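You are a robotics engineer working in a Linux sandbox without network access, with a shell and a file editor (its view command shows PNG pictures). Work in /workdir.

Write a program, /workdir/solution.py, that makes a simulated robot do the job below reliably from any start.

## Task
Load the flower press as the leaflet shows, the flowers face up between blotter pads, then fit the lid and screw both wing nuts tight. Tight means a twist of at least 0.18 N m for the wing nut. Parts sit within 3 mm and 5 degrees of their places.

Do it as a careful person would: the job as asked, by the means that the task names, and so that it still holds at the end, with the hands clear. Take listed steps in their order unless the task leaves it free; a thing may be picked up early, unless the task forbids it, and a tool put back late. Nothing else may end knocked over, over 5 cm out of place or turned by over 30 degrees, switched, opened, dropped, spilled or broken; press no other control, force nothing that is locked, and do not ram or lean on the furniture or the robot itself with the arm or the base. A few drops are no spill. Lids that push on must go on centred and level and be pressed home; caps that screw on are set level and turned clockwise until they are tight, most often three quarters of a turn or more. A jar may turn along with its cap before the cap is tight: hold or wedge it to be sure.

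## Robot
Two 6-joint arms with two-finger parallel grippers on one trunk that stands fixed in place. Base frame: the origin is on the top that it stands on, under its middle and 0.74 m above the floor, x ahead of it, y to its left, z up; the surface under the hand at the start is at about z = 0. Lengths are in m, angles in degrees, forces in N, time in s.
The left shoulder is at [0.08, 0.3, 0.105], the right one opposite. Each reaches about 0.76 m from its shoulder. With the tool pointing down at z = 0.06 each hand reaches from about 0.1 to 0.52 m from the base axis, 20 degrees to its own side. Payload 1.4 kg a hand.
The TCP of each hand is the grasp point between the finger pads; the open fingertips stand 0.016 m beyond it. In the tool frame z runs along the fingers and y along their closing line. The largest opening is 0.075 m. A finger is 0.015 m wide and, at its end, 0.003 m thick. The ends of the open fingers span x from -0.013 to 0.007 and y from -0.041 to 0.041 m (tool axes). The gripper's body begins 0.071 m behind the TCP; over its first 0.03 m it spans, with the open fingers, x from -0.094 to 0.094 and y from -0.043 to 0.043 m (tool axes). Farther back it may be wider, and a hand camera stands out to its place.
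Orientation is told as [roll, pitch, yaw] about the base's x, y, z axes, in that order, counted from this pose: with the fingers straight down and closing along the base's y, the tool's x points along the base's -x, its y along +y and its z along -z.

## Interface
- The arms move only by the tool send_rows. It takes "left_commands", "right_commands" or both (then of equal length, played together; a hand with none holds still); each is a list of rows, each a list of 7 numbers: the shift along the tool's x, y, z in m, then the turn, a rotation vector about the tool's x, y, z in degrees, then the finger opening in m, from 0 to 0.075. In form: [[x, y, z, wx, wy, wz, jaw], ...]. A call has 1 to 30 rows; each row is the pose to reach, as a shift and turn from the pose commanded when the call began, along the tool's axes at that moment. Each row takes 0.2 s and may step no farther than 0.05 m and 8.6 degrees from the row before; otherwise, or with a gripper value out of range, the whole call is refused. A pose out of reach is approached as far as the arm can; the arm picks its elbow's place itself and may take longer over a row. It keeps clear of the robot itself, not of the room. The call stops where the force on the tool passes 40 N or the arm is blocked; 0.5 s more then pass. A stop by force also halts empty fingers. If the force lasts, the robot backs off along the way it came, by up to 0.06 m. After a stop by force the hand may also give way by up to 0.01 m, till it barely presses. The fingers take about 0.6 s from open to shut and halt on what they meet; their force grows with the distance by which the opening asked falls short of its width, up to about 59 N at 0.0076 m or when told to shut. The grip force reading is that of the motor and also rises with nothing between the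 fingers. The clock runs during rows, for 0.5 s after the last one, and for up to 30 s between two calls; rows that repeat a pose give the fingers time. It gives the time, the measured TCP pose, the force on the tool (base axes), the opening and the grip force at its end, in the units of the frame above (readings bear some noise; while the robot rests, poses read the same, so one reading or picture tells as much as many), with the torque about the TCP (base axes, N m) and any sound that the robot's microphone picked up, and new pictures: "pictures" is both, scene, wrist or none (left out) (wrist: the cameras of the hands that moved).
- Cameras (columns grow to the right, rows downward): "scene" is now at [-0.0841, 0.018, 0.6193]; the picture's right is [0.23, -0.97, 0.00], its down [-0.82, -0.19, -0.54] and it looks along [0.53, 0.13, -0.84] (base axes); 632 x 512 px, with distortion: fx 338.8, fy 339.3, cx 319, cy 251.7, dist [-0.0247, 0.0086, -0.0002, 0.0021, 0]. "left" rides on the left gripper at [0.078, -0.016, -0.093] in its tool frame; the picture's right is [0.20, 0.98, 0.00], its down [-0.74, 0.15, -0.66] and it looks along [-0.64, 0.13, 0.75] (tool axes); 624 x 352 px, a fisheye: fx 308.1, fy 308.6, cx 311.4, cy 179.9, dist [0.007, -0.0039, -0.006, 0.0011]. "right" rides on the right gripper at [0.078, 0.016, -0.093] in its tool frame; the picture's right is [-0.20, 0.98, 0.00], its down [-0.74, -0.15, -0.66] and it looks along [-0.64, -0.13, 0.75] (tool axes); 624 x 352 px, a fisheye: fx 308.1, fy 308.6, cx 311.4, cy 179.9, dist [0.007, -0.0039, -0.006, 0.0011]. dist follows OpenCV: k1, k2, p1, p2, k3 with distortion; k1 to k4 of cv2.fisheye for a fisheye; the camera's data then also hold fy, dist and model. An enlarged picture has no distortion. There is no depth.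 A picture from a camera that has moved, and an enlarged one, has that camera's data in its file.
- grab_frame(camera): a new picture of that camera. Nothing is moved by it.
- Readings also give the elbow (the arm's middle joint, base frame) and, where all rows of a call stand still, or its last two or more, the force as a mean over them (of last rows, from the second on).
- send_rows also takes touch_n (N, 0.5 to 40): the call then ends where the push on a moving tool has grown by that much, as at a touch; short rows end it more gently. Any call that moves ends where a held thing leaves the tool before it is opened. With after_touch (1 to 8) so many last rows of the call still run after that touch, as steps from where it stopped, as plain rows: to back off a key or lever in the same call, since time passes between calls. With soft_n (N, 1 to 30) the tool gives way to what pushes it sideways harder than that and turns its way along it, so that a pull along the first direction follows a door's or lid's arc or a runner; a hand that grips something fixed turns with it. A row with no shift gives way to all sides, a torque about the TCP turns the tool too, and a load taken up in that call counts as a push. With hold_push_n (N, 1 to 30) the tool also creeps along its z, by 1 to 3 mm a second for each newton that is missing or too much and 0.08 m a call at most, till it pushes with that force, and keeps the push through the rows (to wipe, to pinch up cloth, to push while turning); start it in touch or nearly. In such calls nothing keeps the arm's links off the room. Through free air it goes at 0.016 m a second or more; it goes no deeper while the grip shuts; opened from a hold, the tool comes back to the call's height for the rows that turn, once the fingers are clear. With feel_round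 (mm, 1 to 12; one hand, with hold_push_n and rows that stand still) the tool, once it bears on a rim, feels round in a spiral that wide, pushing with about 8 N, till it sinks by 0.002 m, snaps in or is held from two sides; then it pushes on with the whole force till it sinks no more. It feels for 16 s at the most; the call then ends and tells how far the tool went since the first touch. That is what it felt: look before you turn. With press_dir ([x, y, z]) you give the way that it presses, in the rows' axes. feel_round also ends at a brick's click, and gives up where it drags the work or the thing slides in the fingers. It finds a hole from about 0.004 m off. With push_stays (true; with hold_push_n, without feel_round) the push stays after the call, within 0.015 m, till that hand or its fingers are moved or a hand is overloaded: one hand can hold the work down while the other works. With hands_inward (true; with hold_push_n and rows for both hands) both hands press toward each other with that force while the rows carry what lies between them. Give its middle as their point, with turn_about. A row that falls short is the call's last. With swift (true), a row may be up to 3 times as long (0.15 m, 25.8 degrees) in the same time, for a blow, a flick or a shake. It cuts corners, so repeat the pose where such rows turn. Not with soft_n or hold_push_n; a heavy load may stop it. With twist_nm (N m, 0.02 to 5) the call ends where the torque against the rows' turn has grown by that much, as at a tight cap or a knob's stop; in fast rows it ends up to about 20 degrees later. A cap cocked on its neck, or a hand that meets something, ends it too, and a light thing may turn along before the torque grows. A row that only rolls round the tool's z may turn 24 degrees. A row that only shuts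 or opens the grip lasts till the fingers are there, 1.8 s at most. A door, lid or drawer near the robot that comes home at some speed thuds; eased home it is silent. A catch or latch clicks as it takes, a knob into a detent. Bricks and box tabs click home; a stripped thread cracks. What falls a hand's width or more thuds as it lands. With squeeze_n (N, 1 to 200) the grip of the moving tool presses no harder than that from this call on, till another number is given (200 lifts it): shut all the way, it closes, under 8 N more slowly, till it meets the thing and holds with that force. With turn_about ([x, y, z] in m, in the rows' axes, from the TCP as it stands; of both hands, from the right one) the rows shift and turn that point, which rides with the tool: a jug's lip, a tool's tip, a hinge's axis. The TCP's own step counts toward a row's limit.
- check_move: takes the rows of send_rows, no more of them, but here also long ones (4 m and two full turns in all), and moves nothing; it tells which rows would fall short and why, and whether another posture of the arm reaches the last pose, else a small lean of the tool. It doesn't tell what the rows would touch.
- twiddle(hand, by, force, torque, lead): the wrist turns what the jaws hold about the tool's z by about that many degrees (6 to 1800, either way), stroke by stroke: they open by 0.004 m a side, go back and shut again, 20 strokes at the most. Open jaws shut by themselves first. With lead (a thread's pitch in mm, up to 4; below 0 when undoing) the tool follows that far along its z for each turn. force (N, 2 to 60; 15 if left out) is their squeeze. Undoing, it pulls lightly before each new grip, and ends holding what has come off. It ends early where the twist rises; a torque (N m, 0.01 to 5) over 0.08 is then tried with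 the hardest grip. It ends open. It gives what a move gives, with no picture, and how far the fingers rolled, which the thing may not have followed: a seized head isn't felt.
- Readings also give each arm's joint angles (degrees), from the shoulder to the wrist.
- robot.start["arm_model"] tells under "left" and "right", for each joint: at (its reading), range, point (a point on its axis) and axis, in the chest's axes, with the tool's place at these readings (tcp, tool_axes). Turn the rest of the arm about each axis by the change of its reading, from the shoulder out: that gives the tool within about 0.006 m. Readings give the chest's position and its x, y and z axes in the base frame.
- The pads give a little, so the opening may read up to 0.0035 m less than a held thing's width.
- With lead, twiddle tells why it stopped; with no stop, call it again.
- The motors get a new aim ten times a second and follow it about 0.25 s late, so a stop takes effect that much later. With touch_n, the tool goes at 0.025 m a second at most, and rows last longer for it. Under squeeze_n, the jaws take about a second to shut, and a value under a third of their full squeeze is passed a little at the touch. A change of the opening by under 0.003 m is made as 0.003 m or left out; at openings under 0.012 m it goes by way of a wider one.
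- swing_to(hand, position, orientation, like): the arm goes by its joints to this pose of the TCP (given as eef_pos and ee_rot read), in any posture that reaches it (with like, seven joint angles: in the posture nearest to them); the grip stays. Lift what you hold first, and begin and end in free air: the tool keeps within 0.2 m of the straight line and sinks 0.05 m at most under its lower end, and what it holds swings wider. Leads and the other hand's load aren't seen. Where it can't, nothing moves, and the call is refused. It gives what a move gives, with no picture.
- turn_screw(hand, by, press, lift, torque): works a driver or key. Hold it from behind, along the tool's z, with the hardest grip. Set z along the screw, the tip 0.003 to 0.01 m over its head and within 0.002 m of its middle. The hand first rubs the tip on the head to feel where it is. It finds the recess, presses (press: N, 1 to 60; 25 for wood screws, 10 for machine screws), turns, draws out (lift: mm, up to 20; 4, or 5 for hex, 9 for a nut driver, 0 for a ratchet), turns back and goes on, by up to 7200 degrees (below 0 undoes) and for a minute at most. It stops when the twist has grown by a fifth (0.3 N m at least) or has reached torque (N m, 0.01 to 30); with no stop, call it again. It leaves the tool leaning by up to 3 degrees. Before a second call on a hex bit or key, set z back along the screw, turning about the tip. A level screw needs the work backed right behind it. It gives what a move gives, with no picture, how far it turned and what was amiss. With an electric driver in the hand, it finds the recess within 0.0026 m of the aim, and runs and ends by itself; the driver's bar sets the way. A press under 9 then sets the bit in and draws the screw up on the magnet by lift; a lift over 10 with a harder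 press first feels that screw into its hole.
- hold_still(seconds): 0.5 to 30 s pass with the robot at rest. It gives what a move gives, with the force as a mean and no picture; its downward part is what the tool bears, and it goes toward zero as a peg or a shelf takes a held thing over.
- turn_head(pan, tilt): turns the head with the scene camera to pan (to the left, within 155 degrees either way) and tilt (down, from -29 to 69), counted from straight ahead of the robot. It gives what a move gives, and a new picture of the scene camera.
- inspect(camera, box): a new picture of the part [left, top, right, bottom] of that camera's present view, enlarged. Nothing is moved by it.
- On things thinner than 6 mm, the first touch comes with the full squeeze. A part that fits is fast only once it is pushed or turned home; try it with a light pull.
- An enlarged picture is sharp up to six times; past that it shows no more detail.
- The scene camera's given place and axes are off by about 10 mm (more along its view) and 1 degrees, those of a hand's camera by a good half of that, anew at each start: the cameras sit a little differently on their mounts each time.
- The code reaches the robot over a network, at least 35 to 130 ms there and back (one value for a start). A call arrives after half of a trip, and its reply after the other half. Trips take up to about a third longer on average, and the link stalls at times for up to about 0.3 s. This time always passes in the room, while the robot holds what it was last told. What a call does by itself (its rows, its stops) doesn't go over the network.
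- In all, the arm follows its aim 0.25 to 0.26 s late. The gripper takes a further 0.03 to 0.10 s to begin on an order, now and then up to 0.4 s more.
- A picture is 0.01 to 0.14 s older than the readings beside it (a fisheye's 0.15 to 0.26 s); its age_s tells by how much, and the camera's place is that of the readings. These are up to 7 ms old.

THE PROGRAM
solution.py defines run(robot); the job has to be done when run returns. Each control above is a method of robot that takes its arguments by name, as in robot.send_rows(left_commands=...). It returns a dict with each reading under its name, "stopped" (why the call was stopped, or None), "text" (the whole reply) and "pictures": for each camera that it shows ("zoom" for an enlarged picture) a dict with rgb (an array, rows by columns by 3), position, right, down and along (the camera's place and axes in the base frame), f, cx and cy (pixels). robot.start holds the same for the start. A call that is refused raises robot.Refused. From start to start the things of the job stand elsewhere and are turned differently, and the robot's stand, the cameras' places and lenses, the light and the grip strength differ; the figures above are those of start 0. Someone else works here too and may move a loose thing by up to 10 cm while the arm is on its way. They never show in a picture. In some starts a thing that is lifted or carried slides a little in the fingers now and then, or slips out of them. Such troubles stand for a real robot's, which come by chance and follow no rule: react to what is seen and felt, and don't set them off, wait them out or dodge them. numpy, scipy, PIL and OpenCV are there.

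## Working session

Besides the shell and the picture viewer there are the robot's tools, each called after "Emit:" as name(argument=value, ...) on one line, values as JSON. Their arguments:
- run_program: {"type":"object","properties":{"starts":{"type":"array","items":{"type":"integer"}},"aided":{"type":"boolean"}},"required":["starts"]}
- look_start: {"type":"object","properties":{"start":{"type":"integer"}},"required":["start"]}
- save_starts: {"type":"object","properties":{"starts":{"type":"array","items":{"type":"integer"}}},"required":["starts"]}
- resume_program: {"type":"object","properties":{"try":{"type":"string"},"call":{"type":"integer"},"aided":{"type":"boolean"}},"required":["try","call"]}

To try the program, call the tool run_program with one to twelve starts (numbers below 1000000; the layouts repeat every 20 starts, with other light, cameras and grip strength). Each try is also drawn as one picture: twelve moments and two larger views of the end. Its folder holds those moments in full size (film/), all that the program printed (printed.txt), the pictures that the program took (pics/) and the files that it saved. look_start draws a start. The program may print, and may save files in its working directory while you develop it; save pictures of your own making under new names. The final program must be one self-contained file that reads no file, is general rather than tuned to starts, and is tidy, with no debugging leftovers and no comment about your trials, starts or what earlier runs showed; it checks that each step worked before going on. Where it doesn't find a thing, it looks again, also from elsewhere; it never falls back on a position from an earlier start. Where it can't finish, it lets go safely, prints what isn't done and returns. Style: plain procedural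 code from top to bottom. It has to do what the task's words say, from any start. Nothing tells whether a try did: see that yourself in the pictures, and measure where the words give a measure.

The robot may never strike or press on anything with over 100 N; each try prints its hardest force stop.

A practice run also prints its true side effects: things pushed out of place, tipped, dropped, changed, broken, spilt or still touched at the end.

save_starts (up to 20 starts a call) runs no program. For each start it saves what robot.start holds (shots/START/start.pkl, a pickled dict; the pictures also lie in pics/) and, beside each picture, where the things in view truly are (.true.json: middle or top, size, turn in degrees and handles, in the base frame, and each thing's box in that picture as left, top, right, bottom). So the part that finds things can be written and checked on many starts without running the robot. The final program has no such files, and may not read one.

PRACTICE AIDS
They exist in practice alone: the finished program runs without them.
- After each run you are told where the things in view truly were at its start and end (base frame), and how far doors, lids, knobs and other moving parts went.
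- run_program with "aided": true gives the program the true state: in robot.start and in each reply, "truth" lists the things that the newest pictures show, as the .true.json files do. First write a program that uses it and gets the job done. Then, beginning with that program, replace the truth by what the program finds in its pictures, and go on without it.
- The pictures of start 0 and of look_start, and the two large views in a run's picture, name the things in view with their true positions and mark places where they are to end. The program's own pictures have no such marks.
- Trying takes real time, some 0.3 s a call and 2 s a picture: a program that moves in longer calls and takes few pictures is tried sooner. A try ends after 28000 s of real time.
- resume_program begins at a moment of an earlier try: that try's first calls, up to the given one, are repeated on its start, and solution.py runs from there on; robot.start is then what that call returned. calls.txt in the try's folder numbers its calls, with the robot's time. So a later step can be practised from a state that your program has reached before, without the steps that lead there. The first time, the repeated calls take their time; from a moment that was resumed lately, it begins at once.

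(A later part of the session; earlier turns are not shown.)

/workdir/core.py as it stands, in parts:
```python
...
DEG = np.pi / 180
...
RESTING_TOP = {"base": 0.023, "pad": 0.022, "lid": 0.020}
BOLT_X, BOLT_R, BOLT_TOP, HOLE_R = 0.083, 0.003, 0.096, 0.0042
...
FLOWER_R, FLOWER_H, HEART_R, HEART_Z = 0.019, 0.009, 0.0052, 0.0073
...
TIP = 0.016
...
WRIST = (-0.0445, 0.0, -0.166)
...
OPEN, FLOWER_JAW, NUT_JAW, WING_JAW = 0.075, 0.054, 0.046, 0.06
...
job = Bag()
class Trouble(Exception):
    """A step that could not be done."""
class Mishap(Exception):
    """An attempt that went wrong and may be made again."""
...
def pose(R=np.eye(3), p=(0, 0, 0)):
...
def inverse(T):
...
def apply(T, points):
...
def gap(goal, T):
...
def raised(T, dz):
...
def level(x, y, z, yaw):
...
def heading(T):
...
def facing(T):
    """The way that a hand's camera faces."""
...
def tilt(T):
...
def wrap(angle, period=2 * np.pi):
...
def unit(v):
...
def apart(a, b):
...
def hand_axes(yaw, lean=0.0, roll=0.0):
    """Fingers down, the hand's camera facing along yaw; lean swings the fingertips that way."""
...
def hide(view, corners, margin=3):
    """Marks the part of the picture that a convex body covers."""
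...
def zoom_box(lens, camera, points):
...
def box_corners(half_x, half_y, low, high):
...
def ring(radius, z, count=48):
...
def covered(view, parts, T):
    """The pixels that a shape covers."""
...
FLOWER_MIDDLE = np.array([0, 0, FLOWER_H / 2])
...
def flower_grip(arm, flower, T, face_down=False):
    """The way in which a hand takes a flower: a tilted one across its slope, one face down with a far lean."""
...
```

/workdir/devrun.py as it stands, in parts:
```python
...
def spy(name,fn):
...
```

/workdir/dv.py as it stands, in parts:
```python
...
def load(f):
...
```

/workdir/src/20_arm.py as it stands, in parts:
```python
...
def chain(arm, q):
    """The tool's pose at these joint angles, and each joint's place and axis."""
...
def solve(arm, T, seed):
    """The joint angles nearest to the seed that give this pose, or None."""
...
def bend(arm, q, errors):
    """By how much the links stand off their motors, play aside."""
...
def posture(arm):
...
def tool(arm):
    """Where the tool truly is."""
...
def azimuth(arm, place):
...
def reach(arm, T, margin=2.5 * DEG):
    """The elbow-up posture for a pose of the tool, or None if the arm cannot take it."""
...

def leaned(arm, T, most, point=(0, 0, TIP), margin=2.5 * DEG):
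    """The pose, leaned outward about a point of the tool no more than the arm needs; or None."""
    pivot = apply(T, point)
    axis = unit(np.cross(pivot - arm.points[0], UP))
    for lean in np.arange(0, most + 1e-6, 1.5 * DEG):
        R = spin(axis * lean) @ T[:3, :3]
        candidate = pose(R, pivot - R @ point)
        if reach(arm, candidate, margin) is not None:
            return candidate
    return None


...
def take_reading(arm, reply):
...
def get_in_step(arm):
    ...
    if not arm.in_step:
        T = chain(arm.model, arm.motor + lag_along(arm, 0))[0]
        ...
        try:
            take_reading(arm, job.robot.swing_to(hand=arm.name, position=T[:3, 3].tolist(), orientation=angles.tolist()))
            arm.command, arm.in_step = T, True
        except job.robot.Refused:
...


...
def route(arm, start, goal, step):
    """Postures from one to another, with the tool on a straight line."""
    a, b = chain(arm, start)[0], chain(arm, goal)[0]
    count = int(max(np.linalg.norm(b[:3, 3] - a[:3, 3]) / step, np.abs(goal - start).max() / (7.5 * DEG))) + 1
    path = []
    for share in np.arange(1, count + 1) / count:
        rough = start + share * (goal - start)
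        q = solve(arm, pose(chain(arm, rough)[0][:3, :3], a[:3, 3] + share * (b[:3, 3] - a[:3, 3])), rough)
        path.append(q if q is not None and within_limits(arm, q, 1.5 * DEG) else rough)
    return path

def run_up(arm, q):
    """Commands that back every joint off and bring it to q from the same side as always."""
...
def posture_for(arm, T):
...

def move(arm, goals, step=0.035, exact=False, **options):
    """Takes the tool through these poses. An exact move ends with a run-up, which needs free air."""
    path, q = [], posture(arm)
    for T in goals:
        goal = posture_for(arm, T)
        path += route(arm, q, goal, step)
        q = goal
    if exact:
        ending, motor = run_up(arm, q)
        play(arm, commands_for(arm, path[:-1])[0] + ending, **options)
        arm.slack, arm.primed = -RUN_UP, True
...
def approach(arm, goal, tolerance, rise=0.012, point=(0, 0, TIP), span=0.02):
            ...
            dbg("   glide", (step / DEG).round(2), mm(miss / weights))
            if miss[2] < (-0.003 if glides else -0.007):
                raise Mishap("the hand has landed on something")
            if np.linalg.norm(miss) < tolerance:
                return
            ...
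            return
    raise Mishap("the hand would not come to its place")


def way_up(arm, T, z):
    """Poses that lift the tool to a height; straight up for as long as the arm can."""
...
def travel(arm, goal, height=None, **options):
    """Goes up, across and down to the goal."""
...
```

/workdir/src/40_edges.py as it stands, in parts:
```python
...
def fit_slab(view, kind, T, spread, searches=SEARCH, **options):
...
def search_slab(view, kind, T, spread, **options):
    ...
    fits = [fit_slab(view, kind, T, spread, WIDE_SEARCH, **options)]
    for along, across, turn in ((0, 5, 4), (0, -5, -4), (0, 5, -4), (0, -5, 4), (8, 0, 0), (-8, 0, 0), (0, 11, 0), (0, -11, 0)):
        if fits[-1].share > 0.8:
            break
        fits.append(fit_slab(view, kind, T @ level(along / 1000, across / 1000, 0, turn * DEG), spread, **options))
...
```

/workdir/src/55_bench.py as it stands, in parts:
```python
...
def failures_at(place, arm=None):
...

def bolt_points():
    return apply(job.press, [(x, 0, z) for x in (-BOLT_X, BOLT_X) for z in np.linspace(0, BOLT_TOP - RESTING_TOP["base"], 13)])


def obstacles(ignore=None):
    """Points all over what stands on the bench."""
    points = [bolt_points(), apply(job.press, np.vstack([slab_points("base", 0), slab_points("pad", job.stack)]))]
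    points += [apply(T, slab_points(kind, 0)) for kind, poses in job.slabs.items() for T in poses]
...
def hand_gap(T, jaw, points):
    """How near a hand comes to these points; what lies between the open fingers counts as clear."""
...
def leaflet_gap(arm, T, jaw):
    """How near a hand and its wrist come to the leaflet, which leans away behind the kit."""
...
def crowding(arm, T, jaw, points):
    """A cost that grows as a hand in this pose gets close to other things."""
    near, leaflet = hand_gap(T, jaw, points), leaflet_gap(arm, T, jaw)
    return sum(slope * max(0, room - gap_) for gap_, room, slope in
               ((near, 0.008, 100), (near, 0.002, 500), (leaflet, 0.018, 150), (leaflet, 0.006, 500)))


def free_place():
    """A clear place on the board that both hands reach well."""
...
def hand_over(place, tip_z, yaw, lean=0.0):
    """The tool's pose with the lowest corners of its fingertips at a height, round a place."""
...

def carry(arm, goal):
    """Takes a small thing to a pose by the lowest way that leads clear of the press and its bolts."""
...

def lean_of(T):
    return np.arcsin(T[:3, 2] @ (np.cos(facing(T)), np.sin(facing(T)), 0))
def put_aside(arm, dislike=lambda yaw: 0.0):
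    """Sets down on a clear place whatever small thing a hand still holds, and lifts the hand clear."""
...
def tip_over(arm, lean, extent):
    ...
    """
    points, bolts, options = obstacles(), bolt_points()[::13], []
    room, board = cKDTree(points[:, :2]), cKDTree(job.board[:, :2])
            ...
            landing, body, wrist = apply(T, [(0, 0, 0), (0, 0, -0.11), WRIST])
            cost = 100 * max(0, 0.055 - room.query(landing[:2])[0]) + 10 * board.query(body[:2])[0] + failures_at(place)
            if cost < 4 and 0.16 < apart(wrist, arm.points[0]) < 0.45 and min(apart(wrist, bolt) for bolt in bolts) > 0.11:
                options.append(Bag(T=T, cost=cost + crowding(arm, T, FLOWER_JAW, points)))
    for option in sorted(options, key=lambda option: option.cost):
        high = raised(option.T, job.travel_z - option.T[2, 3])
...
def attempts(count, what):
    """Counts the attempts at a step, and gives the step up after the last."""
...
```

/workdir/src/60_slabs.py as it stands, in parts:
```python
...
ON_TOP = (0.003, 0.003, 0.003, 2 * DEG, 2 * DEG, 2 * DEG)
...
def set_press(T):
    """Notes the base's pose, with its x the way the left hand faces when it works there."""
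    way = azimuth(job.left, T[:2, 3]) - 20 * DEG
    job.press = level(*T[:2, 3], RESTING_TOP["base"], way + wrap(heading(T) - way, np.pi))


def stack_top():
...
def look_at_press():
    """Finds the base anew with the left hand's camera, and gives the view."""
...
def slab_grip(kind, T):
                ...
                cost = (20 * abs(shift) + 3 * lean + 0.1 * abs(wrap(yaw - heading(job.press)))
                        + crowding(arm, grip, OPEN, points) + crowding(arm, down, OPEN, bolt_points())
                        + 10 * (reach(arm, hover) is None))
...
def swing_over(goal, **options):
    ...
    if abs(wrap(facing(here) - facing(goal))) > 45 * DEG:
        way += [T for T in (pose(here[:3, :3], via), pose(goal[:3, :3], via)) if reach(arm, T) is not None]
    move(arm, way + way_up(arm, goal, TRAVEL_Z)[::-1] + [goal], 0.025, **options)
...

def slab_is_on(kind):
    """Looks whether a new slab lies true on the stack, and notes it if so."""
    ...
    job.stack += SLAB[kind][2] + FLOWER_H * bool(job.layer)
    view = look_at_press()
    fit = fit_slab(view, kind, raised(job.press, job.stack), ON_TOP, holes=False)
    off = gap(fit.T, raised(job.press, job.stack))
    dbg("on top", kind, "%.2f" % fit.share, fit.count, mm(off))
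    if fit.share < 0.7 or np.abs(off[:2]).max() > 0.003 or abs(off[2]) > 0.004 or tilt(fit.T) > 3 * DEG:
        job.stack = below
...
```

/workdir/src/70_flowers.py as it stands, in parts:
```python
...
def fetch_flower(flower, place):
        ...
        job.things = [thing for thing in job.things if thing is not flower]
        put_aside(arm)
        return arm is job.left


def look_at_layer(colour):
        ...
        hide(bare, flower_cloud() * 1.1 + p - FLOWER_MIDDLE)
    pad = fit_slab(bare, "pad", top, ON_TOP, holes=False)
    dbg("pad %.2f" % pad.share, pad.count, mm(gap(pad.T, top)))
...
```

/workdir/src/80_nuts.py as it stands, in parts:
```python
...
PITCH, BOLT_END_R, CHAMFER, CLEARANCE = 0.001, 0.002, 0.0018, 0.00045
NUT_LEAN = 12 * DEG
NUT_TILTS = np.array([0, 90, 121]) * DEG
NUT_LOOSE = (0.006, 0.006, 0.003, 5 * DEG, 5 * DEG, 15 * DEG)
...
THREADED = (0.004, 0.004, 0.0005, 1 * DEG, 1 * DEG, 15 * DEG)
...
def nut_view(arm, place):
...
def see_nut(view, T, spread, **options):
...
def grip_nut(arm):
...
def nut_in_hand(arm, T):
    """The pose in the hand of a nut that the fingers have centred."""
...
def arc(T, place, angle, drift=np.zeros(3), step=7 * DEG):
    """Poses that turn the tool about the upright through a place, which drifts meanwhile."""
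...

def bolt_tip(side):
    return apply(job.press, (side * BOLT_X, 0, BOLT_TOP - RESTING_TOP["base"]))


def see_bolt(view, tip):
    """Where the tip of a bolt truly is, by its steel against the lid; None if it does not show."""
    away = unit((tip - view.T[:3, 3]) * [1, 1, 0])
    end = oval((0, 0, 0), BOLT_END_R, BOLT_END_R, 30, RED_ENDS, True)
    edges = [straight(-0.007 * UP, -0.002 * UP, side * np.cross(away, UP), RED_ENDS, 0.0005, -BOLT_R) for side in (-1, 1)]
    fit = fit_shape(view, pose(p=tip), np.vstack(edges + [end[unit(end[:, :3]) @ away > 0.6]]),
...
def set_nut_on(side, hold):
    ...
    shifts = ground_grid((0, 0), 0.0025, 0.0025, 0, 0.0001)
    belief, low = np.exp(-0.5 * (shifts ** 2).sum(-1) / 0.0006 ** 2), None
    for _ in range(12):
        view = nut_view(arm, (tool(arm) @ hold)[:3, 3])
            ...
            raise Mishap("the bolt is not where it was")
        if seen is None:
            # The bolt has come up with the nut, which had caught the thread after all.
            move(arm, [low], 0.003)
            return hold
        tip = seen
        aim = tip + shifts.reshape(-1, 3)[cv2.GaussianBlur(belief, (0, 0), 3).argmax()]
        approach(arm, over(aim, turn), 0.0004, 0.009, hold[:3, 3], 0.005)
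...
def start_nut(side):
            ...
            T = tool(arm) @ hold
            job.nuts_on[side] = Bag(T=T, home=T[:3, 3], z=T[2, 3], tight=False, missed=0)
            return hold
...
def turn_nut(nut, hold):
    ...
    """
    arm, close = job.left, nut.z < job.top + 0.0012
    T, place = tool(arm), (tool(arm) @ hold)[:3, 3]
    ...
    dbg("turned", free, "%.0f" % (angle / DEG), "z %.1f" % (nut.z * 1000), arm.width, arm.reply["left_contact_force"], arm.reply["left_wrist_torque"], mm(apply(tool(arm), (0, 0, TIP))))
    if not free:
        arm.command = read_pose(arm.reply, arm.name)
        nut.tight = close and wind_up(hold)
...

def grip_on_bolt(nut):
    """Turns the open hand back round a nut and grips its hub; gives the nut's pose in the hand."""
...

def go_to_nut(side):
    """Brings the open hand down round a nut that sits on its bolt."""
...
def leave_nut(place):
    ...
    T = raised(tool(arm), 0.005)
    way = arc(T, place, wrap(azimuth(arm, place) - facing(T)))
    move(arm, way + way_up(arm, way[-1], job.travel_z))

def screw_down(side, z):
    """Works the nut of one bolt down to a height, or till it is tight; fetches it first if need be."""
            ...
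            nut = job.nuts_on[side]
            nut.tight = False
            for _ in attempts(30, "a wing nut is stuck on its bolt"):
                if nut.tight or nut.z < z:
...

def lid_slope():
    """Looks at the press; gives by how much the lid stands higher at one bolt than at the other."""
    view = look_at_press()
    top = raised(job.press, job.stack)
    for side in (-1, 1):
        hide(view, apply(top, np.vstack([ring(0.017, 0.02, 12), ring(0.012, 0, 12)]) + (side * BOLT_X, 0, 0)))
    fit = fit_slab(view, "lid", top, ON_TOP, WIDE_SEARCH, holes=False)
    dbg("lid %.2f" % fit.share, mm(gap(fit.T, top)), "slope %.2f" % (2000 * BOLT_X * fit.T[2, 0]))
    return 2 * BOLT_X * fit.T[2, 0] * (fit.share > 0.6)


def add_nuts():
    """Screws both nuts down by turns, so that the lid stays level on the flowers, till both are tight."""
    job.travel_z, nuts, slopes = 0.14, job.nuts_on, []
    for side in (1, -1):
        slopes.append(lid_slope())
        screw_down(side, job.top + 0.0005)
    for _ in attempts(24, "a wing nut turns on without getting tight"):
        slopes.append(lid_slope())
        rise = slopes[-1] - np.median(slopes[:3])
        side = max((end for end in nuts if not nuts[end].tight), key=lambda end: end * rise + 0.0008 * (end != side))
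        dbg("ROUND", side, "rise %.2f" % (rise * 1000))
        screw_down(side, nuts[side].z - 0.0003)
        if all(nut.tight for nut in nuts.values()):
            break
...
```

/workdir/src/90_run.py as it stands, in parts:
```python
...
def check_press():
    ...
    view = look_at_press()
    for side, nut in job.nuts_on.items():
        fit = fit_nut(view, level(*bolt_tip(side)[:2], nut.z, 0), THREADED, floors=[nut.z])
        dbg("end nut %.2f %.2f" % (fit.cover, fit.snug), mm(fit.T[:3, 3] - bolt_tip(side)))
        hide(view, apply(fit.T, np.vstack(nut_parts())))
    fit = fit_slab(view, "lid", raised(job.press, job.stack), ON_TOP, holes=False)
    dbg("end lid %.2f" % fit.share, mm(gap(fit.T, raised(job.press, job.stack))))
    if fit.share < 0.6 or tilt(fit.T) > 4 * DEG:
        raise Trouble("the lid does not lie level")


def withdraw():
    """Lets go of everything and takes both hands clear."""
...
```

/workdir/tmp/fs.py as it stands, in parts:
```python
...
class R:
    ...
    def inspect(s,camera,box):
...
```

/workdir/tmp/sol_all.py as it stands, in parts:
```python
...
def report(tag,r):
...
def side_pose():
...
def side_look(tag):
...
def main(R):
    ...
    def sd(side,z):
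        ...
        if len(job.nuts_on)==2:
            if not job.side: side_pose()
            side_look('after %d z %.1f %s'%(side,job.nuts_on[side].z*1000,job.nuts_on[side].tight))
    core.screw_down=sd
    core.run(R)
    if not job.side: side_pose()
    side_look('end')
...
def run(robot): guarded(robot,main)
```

```bash
cd /workdir && python3 - <<'EOF'
def sub(p,a,b,n=1):
    s=open(p).read(); assert s.count(a)>=1,(p,a); open(p,'w').write(s.replace(a,b) if n==0 else s.replace(a,b,n))
A='src/20_arm.py'
sub(A,'''    """Postures from one to another, with the tool on a straight line."""
    a, b = chain(arm, start)[0], chain(arm, goal)[0]
    count = int(max(np.linalg.norm(b[:3, 3] - a[:3, 3]) / step, np.abs(goal - start).max() / (7.5 * DEG))) + 1
    path = []
    for share in np.arange(1, count + 1) / count:
        rough = start + share * (goal - start)
        q = solve(arm, pose(chain(arm, rough)[0][:3, :3], a[:3, 3] + share * (b[:3, 3] - a[:3, 3])), rough)
''','''    """Postures from one to another, with the tool on a straight line that bends round the arm's own foot."""
    a, b, foot = chain(arm, start)[0][:3, 3], chain(arm, goal)[0][:3, 3], arm.points[0]
    count = int(max(np.linalg.norm(b - a) / step, np.abs(goal - start).max() / (7.5 * DEG))) + 1
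    path, nearest = [], min(0.2, apart(a, foot), apart(b, foot))
    for share in np.arange(1, count + 1) / count:
        rough, place = start + share * (goal - start), a + share * (b - a)
        place += unit((place - foot) * [1, 1, 0]) * max(0, nearest - apart(place, foot))
        q = solve(arm, pose(chain(arm, rough)[0][:3, :3], place), rough)
''')
sub(A,'''def move(arm, goals, step=0.035, exact=False, **options):
    """Takes the tool through these poses. An exact move ends with a run-up, which needs free air."""
    path, q = [], posture(arm)
    for T in goals:
        goal = posture_for(arm, T)
        path += route(arm, q, goal, step)
        q = goal
    if exact:
        ending, motor = run_up(arm, q)
''','''def path_through(arm, goals, step):
    postures = [posture(arm)] + [posture_for(arm, T) for T in goals]
    return [q for start, goal in zip(postures, postures[1:]) for q in route(arm, start, goal, step)]


def move(arm, goals, step=0.035, exact=False, **options):
    """Takes the tool through these poses. An exact move ends with a run-up, which needs free air."""
    path = path_through(arm, goals, step)
    if exact:
        ending, motor = run_up(arm, path[-1])
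''')
sub(A,'''            if miss[2] < (-0.003 if glides else -0.007):
                raise Mishap("the hand has landed on something")
''','''            if miss[2] < (-0.003 if glides else -0.007) or glides and np.hypot(*miss[:2]) > 0.005:
                raise Mishap("the hand has met something")
''')
sub(A,'''    raise Mishap("the hand would not come to its place")
''','''    if np.linalg.norm(miss) > 3.5 * tolerance:
        raise Mishap("the hand would not come to its place")
''')
sub(A,'''            take_reading(arm, job.robot.swing_to(hand=arm.name, position=T[:3, 3].tolist(), orientation=angles.tolist()))
''','''            reply = job.robot.swing_to(hand=arm.name, position=T[:3, 3].tolist(), orientation=angles.tolist())
            take_reading(arm, reply)
''')
B='src/55_bench.py'
sub(B,'''    near, leaflet = hand_gap(T, jaw, points), leaflet_gap(arm, T, jaw)
    return sum(slope * max(0, room - gap_) for gap_, room, slope in
               ((near, 0.008, 100), (near, 0.002, 500), (leaflet, 0.018, 150), (leaflet, 0.006, 500)))
''','''    near, leaflet = hand_gap(T, jaw, points), leaflet_gap(arm, T, jaw)
    bolts = hand_gap(T, jaw, job.bolts) - 0.008 * (arm is job.right)
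    return sum(slope * max(0, room - gap_) for gap_, room, slope in
               ((near, 0.008, 100), (near, 0.002, 500), (bolts, 0.005, 500), (leaflet, 0.018, 150),
                (leaflet, 0.006, 500)))
''')
sub(B,'''def bolt_points():
    return apply(job.press, [(x, 0, z) for x in (-BOLT_X, BOLT_X) for z in np.linspace(0, BOLT_TOP - RESTING_TOP["base"], 13)])


''','''def bolt_tip(side):
    return apply(job.press, (side * BOLT_X, 0, BOLT_TOP - RESTING_TOP["base"]))


def bolt_distance(place):
    return min(apart(place, bolt_tip(side)) for side in (-1, 1))


''')
sub(B,"points = [bolt_points(), apply(","points = [job.bolts, apply(")
s=open(B).read(); i=s.index('def carry('); j=s.index('def lean_of(')
s=s[:i]+'''def way_is_clear(arm, way):
    """Tells whether a hand keeps its distance on the way through these poses; near the ends less will do."""
    if any(reach(arm, T) is None for T in way):
        return False
    points, widest = obstacles(), 0.008 if arm is job.left else 0.025
    for T in (chain(arm, q)[0] for q in path_through(arm, way, 0.008)):
        room = min(widest, 0.005 + 0.3 * min(apart(T[:3, 3], end[:3, 3]) for end in (way[0], way[-1])))
        if min(hand_gap(T, arm.width, points), leaflet_gap(arm, T, arm.width),
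               bolt_distance(apply(T, (0, 0, TIP))) - FLOWER_R - BOLT_R) < room:
            return False
    return True


def carry(arm, goal):
    """Takes a small thing to a pose by the lowest way that leads clear of the press and its bolts."""
    here = tool(arm)
    z = max(here[2, 3] + 0.02, goal[2, 3], 0.062)
    side = np.sign(apply(inverse(job.press), arm.points[0])[1])
    corner, gate, middle = apply(job.press, [(0.17, 0.09 * side, 0), (-0.005, 0.075 * side, 0), (-0.005, 0, 0)])
    for via in ([], [middle], [gate, middle], [corner, gate, middle], [middle, gate]) if arm is job.left else ([],):
        way = [raised(here, z - here[2, 3])] + [pose(goal[:3, :3], np.r_[p[:2], z]) for p in [*via, goal[:3, 3]]]
        if way_is_clear(arm, way):
            dbg("low way", len(via))
            return move(arm, way + [goal], step=0.025, exact=True)
    travel(arm, goal, step=0.025, exact=True)


'''+s[j:]
s=s.replace("points, bolts, options = obstacles(), bolt_points()[::13], []","points, options = obstacles(), []")
s=s.replace('''            cost = 100 * max(0, 0.055 - room.query(landing[:2])[0]) + 10 * board.query(body[:2])[0] + failures_at(place)
            if cost < 4 and 0.16 < apart(wrist, arm.points[0]) < 0.45 and min(apart(wrist, bolt) for bolt in bolts) > 0.11:
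''','''            cost = 100 * max(0, 0.055 - room.query(landing[:2])[0]) + 10 * board.query(body[:2])[0]
            cost += failures_at(place)
            if cost < 4 and 0.16 < apart(wrist, arm.points[0]) < 0.45 and bolt_distance(wrist) > 0.11:
''')
open(B,'w').write(s)
C='src/60_slabs.py'
sub(C,'''way + wrap(heading(T) - way, np.pi))
''','''way + wrap(heading(T) - way, np.pi))
    job.bolts = np.vstack([np.linspace(apply(job.press, (side * BOLT_X, 0, 0)), bolt_tip(side), 13) for side in (-1, 1)])
''')
sub(C,"crowding(arm, down, OPEN, bolt_points())","crowding(arm, down, OPEN, job.bolts)")
sub(C,'''def slab_is_on(kind):''','''def fit_top(view, kind):
    """Fits the slab on top of the stack. The lid's edges do not show against the base, nor behind a nut."""
    top, view = raised(job.press, job.stack), Bag(**vars(view))
    if kind == "lid":
        face = covered(view, [box_corners(0.1, 0.024, -0.001, 0)], top)
        view.clear = view.clear * (face | ~covered(view, [box_corners(0.108, 0.043, -0.015, 0)], job.press))
        for x in (-BOLT_X, BOLT_X):
            hide(view, apply(top, np.vstack([ring(0.017, 0.02, 12), ring(0.012, 0, 12)]) + (x, 0, 0)))
    return fit_slab(view, kind, top, ON_TOP, holes=False)


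def slab_is_on(kind):''')
sub(C,'''    view = look_at_press()
    fit = fit_slab(view, kind, raised(job.press, job.stack), ON_TOP, holes=False)
    off =''','''    fit = fit_top(look_at_press(), kind)
    off =''')
sub(C,"np.abs(off[:2]).max() > 0.003 or","np.abs(off[:2]).max() > 0.004 or")
F='src/70_flowers.py'
sub(F,'''        put_aside(arm)
        return arm is job.left
''','''        put_aside(arm)
        return True
''')
sub(F,'''pad = fit_slab(bare, "pad", top, ON_TOP, holes=False)''','''pad = fit_top(bare, "pad")''')
N='src/80_nuts.py'
sub(N,'''def bolt_tip(side):
    return apply(job.press, (side * BOLT_X, 0, BOLT_TOP - RESTING_TOP["base"]))


''','')
sub(N,"NUT_LEAN = 12 * DEG\n","NUT_LEAN, FLAT = 12 * DEG, 22.5 * DEG\n")
sub(N,'''    belief, low = np.exp(-0.5 * (shifts ** 2).sum(-1) / 0.0006 ** 2), None
''','''    belief, low, off = np.exp(-0.5 * (shifts ** 2).sum(-1) / 0.0006 ** 2), None, np.zeros(3)
''')
sub(N,'''        if seen is None:
            # The bolt has come up with the nut, which had caught the thread after all.
            move(arm, [low], 0.003)
            return hold
        tip = seen
''','''        if seen is None and off[2] < -0.7 * CHAMFER:
            # The bolt has come up with the nut, which had caught the thread after all.
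            move(arm, [low], 0.003)
            return hold
        tip = tip if seen is None else seen
''')
sub(N,"z=T[2, 3], tight=False, missed=0)","z=T[2, 3], grip_z=0.002, tight=False, missed=0)")
s=open(N).read(); i=s.index('def grip_on_bolt('); j=s.index('def go_to_nut(')
s=s[:i]+'''def grip_for_stroke(nut):
    """The pose, on two flats of the nut's eight-sided hub, from which the hand can turn farthest clockwise."""
    arm, place = job.left, nut.T[:3, 3]
    way, tip_z = azimuth(arm, place), max(nut.z, job.top - 0.0015) + nut.grip_z
    for turn in sorted((wrap(heading(nut.T) + flat - way - 15 * DEG, np.pi) + 15 * DEG for flat in (-FLAT, FLAT)), reverse=True):
        grip = hand_over(place, tip_z, way + turn, NUT_LEAN)
        if reach(arm, raised(grip, 0.003), 2.5 * DEG) is not None:
            return grip
    raise Mishap("the nut lies out of reach")


def grip_on_bolt(nut):
    """Turns the open hand back round a nut and grips its hub; gives the nut's pose in the hand."""
    arm, tips = job.left, pose(p=(0, 0, TIP))
    for looks in range(5):
        place, grip = nut.T[:3, 3], grip_for_stroke(nut)
        miss = np.abs(gap(grip @ tips, tool(arm) @ tips))
        dbg("   miss", mm(miss), "turn %.0f" % (wrap(facing(grip) - azimuth(arm, place)) / DEG))
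        if looks and np.all(miss < np.array([0.002, 0.002, 0.001, 0.05, 0.05, 0.12]) * (0.8 + 0.2 * looks)):
            break
        back = wrap(facing(tool(arm)) - azimuth(arm, place)) - wrap(facing(grip) - azimuth(arm, place))
        move(arm, arc(raised(grip, 0.003), place, back)[::-1] + [grip], exact=True, jaw=WING_JAW)
        nut.T = see_nut(nut_view(arm, place), level(*place[:2], nut.z, heading(nut.T)), THREADED, floors=[nut.z])
    try:
        grip_nut(arm)
    except Mishap:
        nut.grip_z = max(0.0, nut.grip_z - 0.0008)
        raise
    return nut_in_hand(arm, nut.T)


'''+s[j:]
s=s.replace('attempts(30, "a wing nut is stuck','attempts(40, "a wing nut is stuck')
s=s.replace('''            nut.tight = False
            for _''','''            for _''')
i=s.index('def lid_slope(')
s=s[:i]+'''def lid_slope():
    """Looks at the press; gives by how much the lid stands higher at one bolt than at the other."""
    fit = fit_top(look_at_press(), "lid")
    dbg("lid %.2f" % fit.share, mm(gap(fit.T, raised(job.press, job.stack))), "slope %.2f" % (2000 * BOLT_X * fit.T[2, 0]))
    return 2 * BOLT_X * fit.T[2, 0] * (fit.share > 0.6)


def add_nuts():
    """Screws both nuts down by turns, so that the lid stays level on the flowers, till both are tight."""
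    job.travel_z, nuts, slopes = 0.14, job.nuts_on, []
    for side in (1, -1):
        slopes.append(lid_slope())
        screw_down(side, job.top + 0.001)
    for _ in attempts(28, "a wing nut turns on without getting tight"):
        slopes.append(lid_slope())
        rise = slopes[-1] - np.median(slopes[:3])
        side = max((end for end in nuts if not nuts[end].tight), key=lambda end: end * rise + 0.001 * (end != side))
        dbg("ROUND", side, "rise %.2f" % (rise * 1000))
        screw_down(side, nuts[side].z - 0.0003)
        if all(nut.tight for nut in nuts.values()):
            return


'''
open(N,'w').write(s)
R='src/90_run.py'
s=open(R).read(); i=s.index('    for side, nut in job.nuts_on.items():'); j=s.index('def withdraw')
s=s[:i]+'''    for side, nut in job.nuts_on.items():
        see_nut(view, level(*bolt_tip(side)[:2], nut.z, 0), THREADED, floors=[nut.z])
    fit = fit_top(view, "lid")
    dbg("end lid %.2f" % fit.share, mm(gap(fit.T, raised(job.press, job.stack))))
    if fit.share < 0.6 or tilt(fit.T) > 4 * DEG:
        raise Trouble("the lid does not lie level")


'''+s[j:]
open(R,'w').write(s)
EOF
./build.sh && python3 lint.py; grep -h "end nut" runs/029_start*/dbg.txt | cut -c1-70
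```

```text
unused: ['run']
long lines: [749, 2124]
[900 7599s] end nut 0.90 0.93 [ -0.79   0.31 -10.75]
[900 7599s] end nut 0.99 0.89 [ -0.6    0.07 -10.22]
[868 6724s] end nut 0.97 0.99 [ -0.43  -0.07 -10.14]
[868 6724s] end nut 0.99 0.92 [ -0.56   0.23 -10.19]
[849 2709s] end nut 0.96 1.00 [-0.75  0.9  -9.62]
[849 2709s] end nut 0.99 0.90 [ -0.33  -0.12 -10.48]
[820 2731s] end nut 0.87 0.96 [ -0.42  -0.44 -10.62]
[820 2731s] end nut 0.98 0.88 [ -0.13  -0.18 -10.29]
[932 3324s] end nut 0.97 0.99 [ -0.22  -1.78 -11.31]
[932 3324s] end nut 0.98 1.00 [ -0.31  -0.03 -11.28]
[887 5470s] end nut 0.89 0.94 [  0.17  -2.67 -10.75]
[887 5470s] end nut 0.99 0.96 [ -0.27  -0.17 -10.14]
```

```bash
cd /workdir && python3 - <<'EOF'
def sub(p,a,b,n=1):
    s=open(p).read(); assert s.count(a)>=1,(p,a); open(p,'w').write(s.replace(a,b,n))
N='src/80_nuts.py'
sub(N,'''    for turn in sorted((wrap(heading(nut.T) + flat - way - 15 * DEG, np.pi) + 15 * DEG for flat in (-FLAT, FLAT)), reverse=True):
''','''    turns = wrap(heading(nut.T) + np.array([-FLAT, FLAT]) - way - 15 * DEG, np.pi) + 15 * DEG
    for turn in sorted(turns, reverse=True):
''')
sub(N,"move(arm, arc(raised(grip, 0.003), place, back)[::-1] + [grip], exact=True, jaw=WING_JAW)","move(arm, in_reach(arm, arc(raised(grip, 0.003), place, back))[::-1] + [grip], exact=True, jaw=WING_JAW)")
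sub(N,"    way = arc(T, place, wrap(azimuth(arm, place) - facing(T)))\n    move(arm, way + way_up(arm, way[-1], job.travel_z))","    way = arc(T, place, wrap(azimuth(arm, place) - facing(T)))\n    move(arm, in_reach(arm, way) + way_up(arm, way[-1], job.travel_z))")
sub(N,"close = job.left, nut.z < job.top + 0.0012","close = job.left, nut.z < job.top + (0.003 if nut.stiff else 0.0012)")
sub(N,"    if not free:\n        arm.command","    nut.stiff = not free\n    if nut.stiff:\n        arm.command")
sub(N,"job.nuts_on[side] = Bag(T=T, home=T[:3, 3], z=T[2, 3], grip_z=0.002, tight=False, missed=0)","job.nuts_on[side] = Bag(T=T, home=T[:3, 3], z=T[2, 3], grip_z=0.002, stiff=False, tight=False, missed=0)")
A='src/20_arm.py'
sub(A,'''def leaned(arm''','''def in_reach(arm, poses):
    return [T for T in poses if reach(arm, T) is not None]


def leaned(arm''')
sub('src/60_slabs.py',"way += [T for T in (pose(here[:3, :3], via), pose(goal[:3, :3], via)) if reach(arm, T) is not None]","way += in_reach(arm, [pose(here[:3, :3], via), pose(goal[:3, :3], via)])")
sub('src/55_bench.py',"    if any(reach(arm, T) is None for T in way):\n        return False","    if len(in_reach(arm, way)) < len(way):\n        return False")
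sub('src/40_edges.py','''    for along, across, turn in ((0, 5, 4), (0, -5, -4), (0, 5, -4), (0, -5, 4), (8, 0, 0), (-8, 0, 0), (0, 11, 0), (0, -11, 0)):
''','''    for along, across, turn in ((0, 5, 4), (0, -5, -4), (0, 5, -4), (0, -5, 4), (8, 0, 0), (-8, 0, 0),
                                (0, 11, 0), (0, -11, 0)):
''')
W='tmp/sol_all.py'
sub(W,'''    core.run(R)
''','''    def fine(tag):
        if job.side and len(job.nuts_on)==2:
            report(tag,R.inspect(camera='right',box=zoom_box(job.right.lens,tool(job.right)@job.right.eye,apply(job.press,box_corners(0.115,0.045,-0.015,0.085)))))
    _gn=core.grip_nut
    def gn(arm):
        try: _gn(arm)
        finally: fine('.grip')
    core.grip_nut=gn
    spy('turn_nut',lambda r,*a:fine('.turn'))
    _wu=core.wind_up
    def wu(hold):
        fine('.stop'); r=_wu(hold); fine('.wound'); return r
    core.wind_up=wu
    core.run(R)
''')
sub(W,'''    if not job.side: side_pose()
    side_look('end')
    for k in range(2):
        R.hold_still(seconds=20); side_look('wait')''','''    if not job.side: side_pose()
    side_look('end')''')
EOF
./build.sh && python3 lint.py; cat > tmp/offl.py <<'EOF'
# low-way choices of run 029 under the new rule; park route
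import sys; sys.path.insert(0,'/workdir')
from devrun import *
core.dbg=lambda *a:None
n,st=pickle.load(open('runs/029_start0/ck_pad6.pkl','rb')); vars(job).update(st); set_press(job.press); arm=job.left
def put(T): q=reach(arm,T); arm.motor=q-bend(arm,q,arm.errors); arm.slack*=0
put(hand_over((0.15,0.0),0.11,azimuth(arm,(0.15,0))))
goal=pose(hand_axes(35*DEG),arm.points[0]*[1,1,0]+(0.10,0.20,0.128))
P=[chain(arm,q)[0] for q in path_through(arm,[goal],0.04)]
print([(round(apart(apply(T,WRIST),arm.points[0]),2),round(apart(apply(T,(0.1,0,-0.09)),arm.points[0]),2)) for T in P])
core.move=lambda *a,**k:res.append('low'); core.travel=lambda *a,**k:res.append('high')
t0=time.time()
for k in (-1,0,1):
    res=[]
    for th in list(job.things):
        if th.kind=='nut': continue
        g=flower_grip(arm,th,pose(p=th.p-FLOWER_MIDDLE))
        if g is None or tilt(g.T)>0.05: continue
        put(g.T); arm.width=0.031; keepthings=job.things; job.things=[t for t in job.things if t is not th]
        carry(arm,raised(hand_over(apply(job.press,(k*0.048,0,0)),0.031,heading(job.press)),0.018)); job.things=keepthings
    print(k,res)
print(time.time()-t0)
EOF
python3 tmp/offl.py; grep -h "low way" runs/029_start*/dbg.txt | awk '{print $NF}' | sort | uniq -c
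```

```text
unused: ['run']
long lines: []
[(0.33, 0.19), (0.31, 0.16), (0.28, 0.14), (0.25, 0.12), (0.24, 0.11), (0.24, 0.11), (0.24, 0.11), (0.24, 0.11), (0.24, 0.1), (0.24, 0.1), (0.24, 0.1), (0.24, 0.11), (0.24, 0.12), (0.24, 0.13), (0.24, 0.13), (0.24, 0.13), (0.24, 0.13), (0.26, 0.14)]
-1 ['low', 'low', 'low']
0 ['low', 'low', 'low']
1 ['low', 'low', 'low']
28.256927967071533
    124 0
     21 1
     18 2
      6 3
```

```bash
cd /workdir && cp tmp/sol_all.py solution.py && cp core.py tmp/core_034.py
```

```text
(no output)
```

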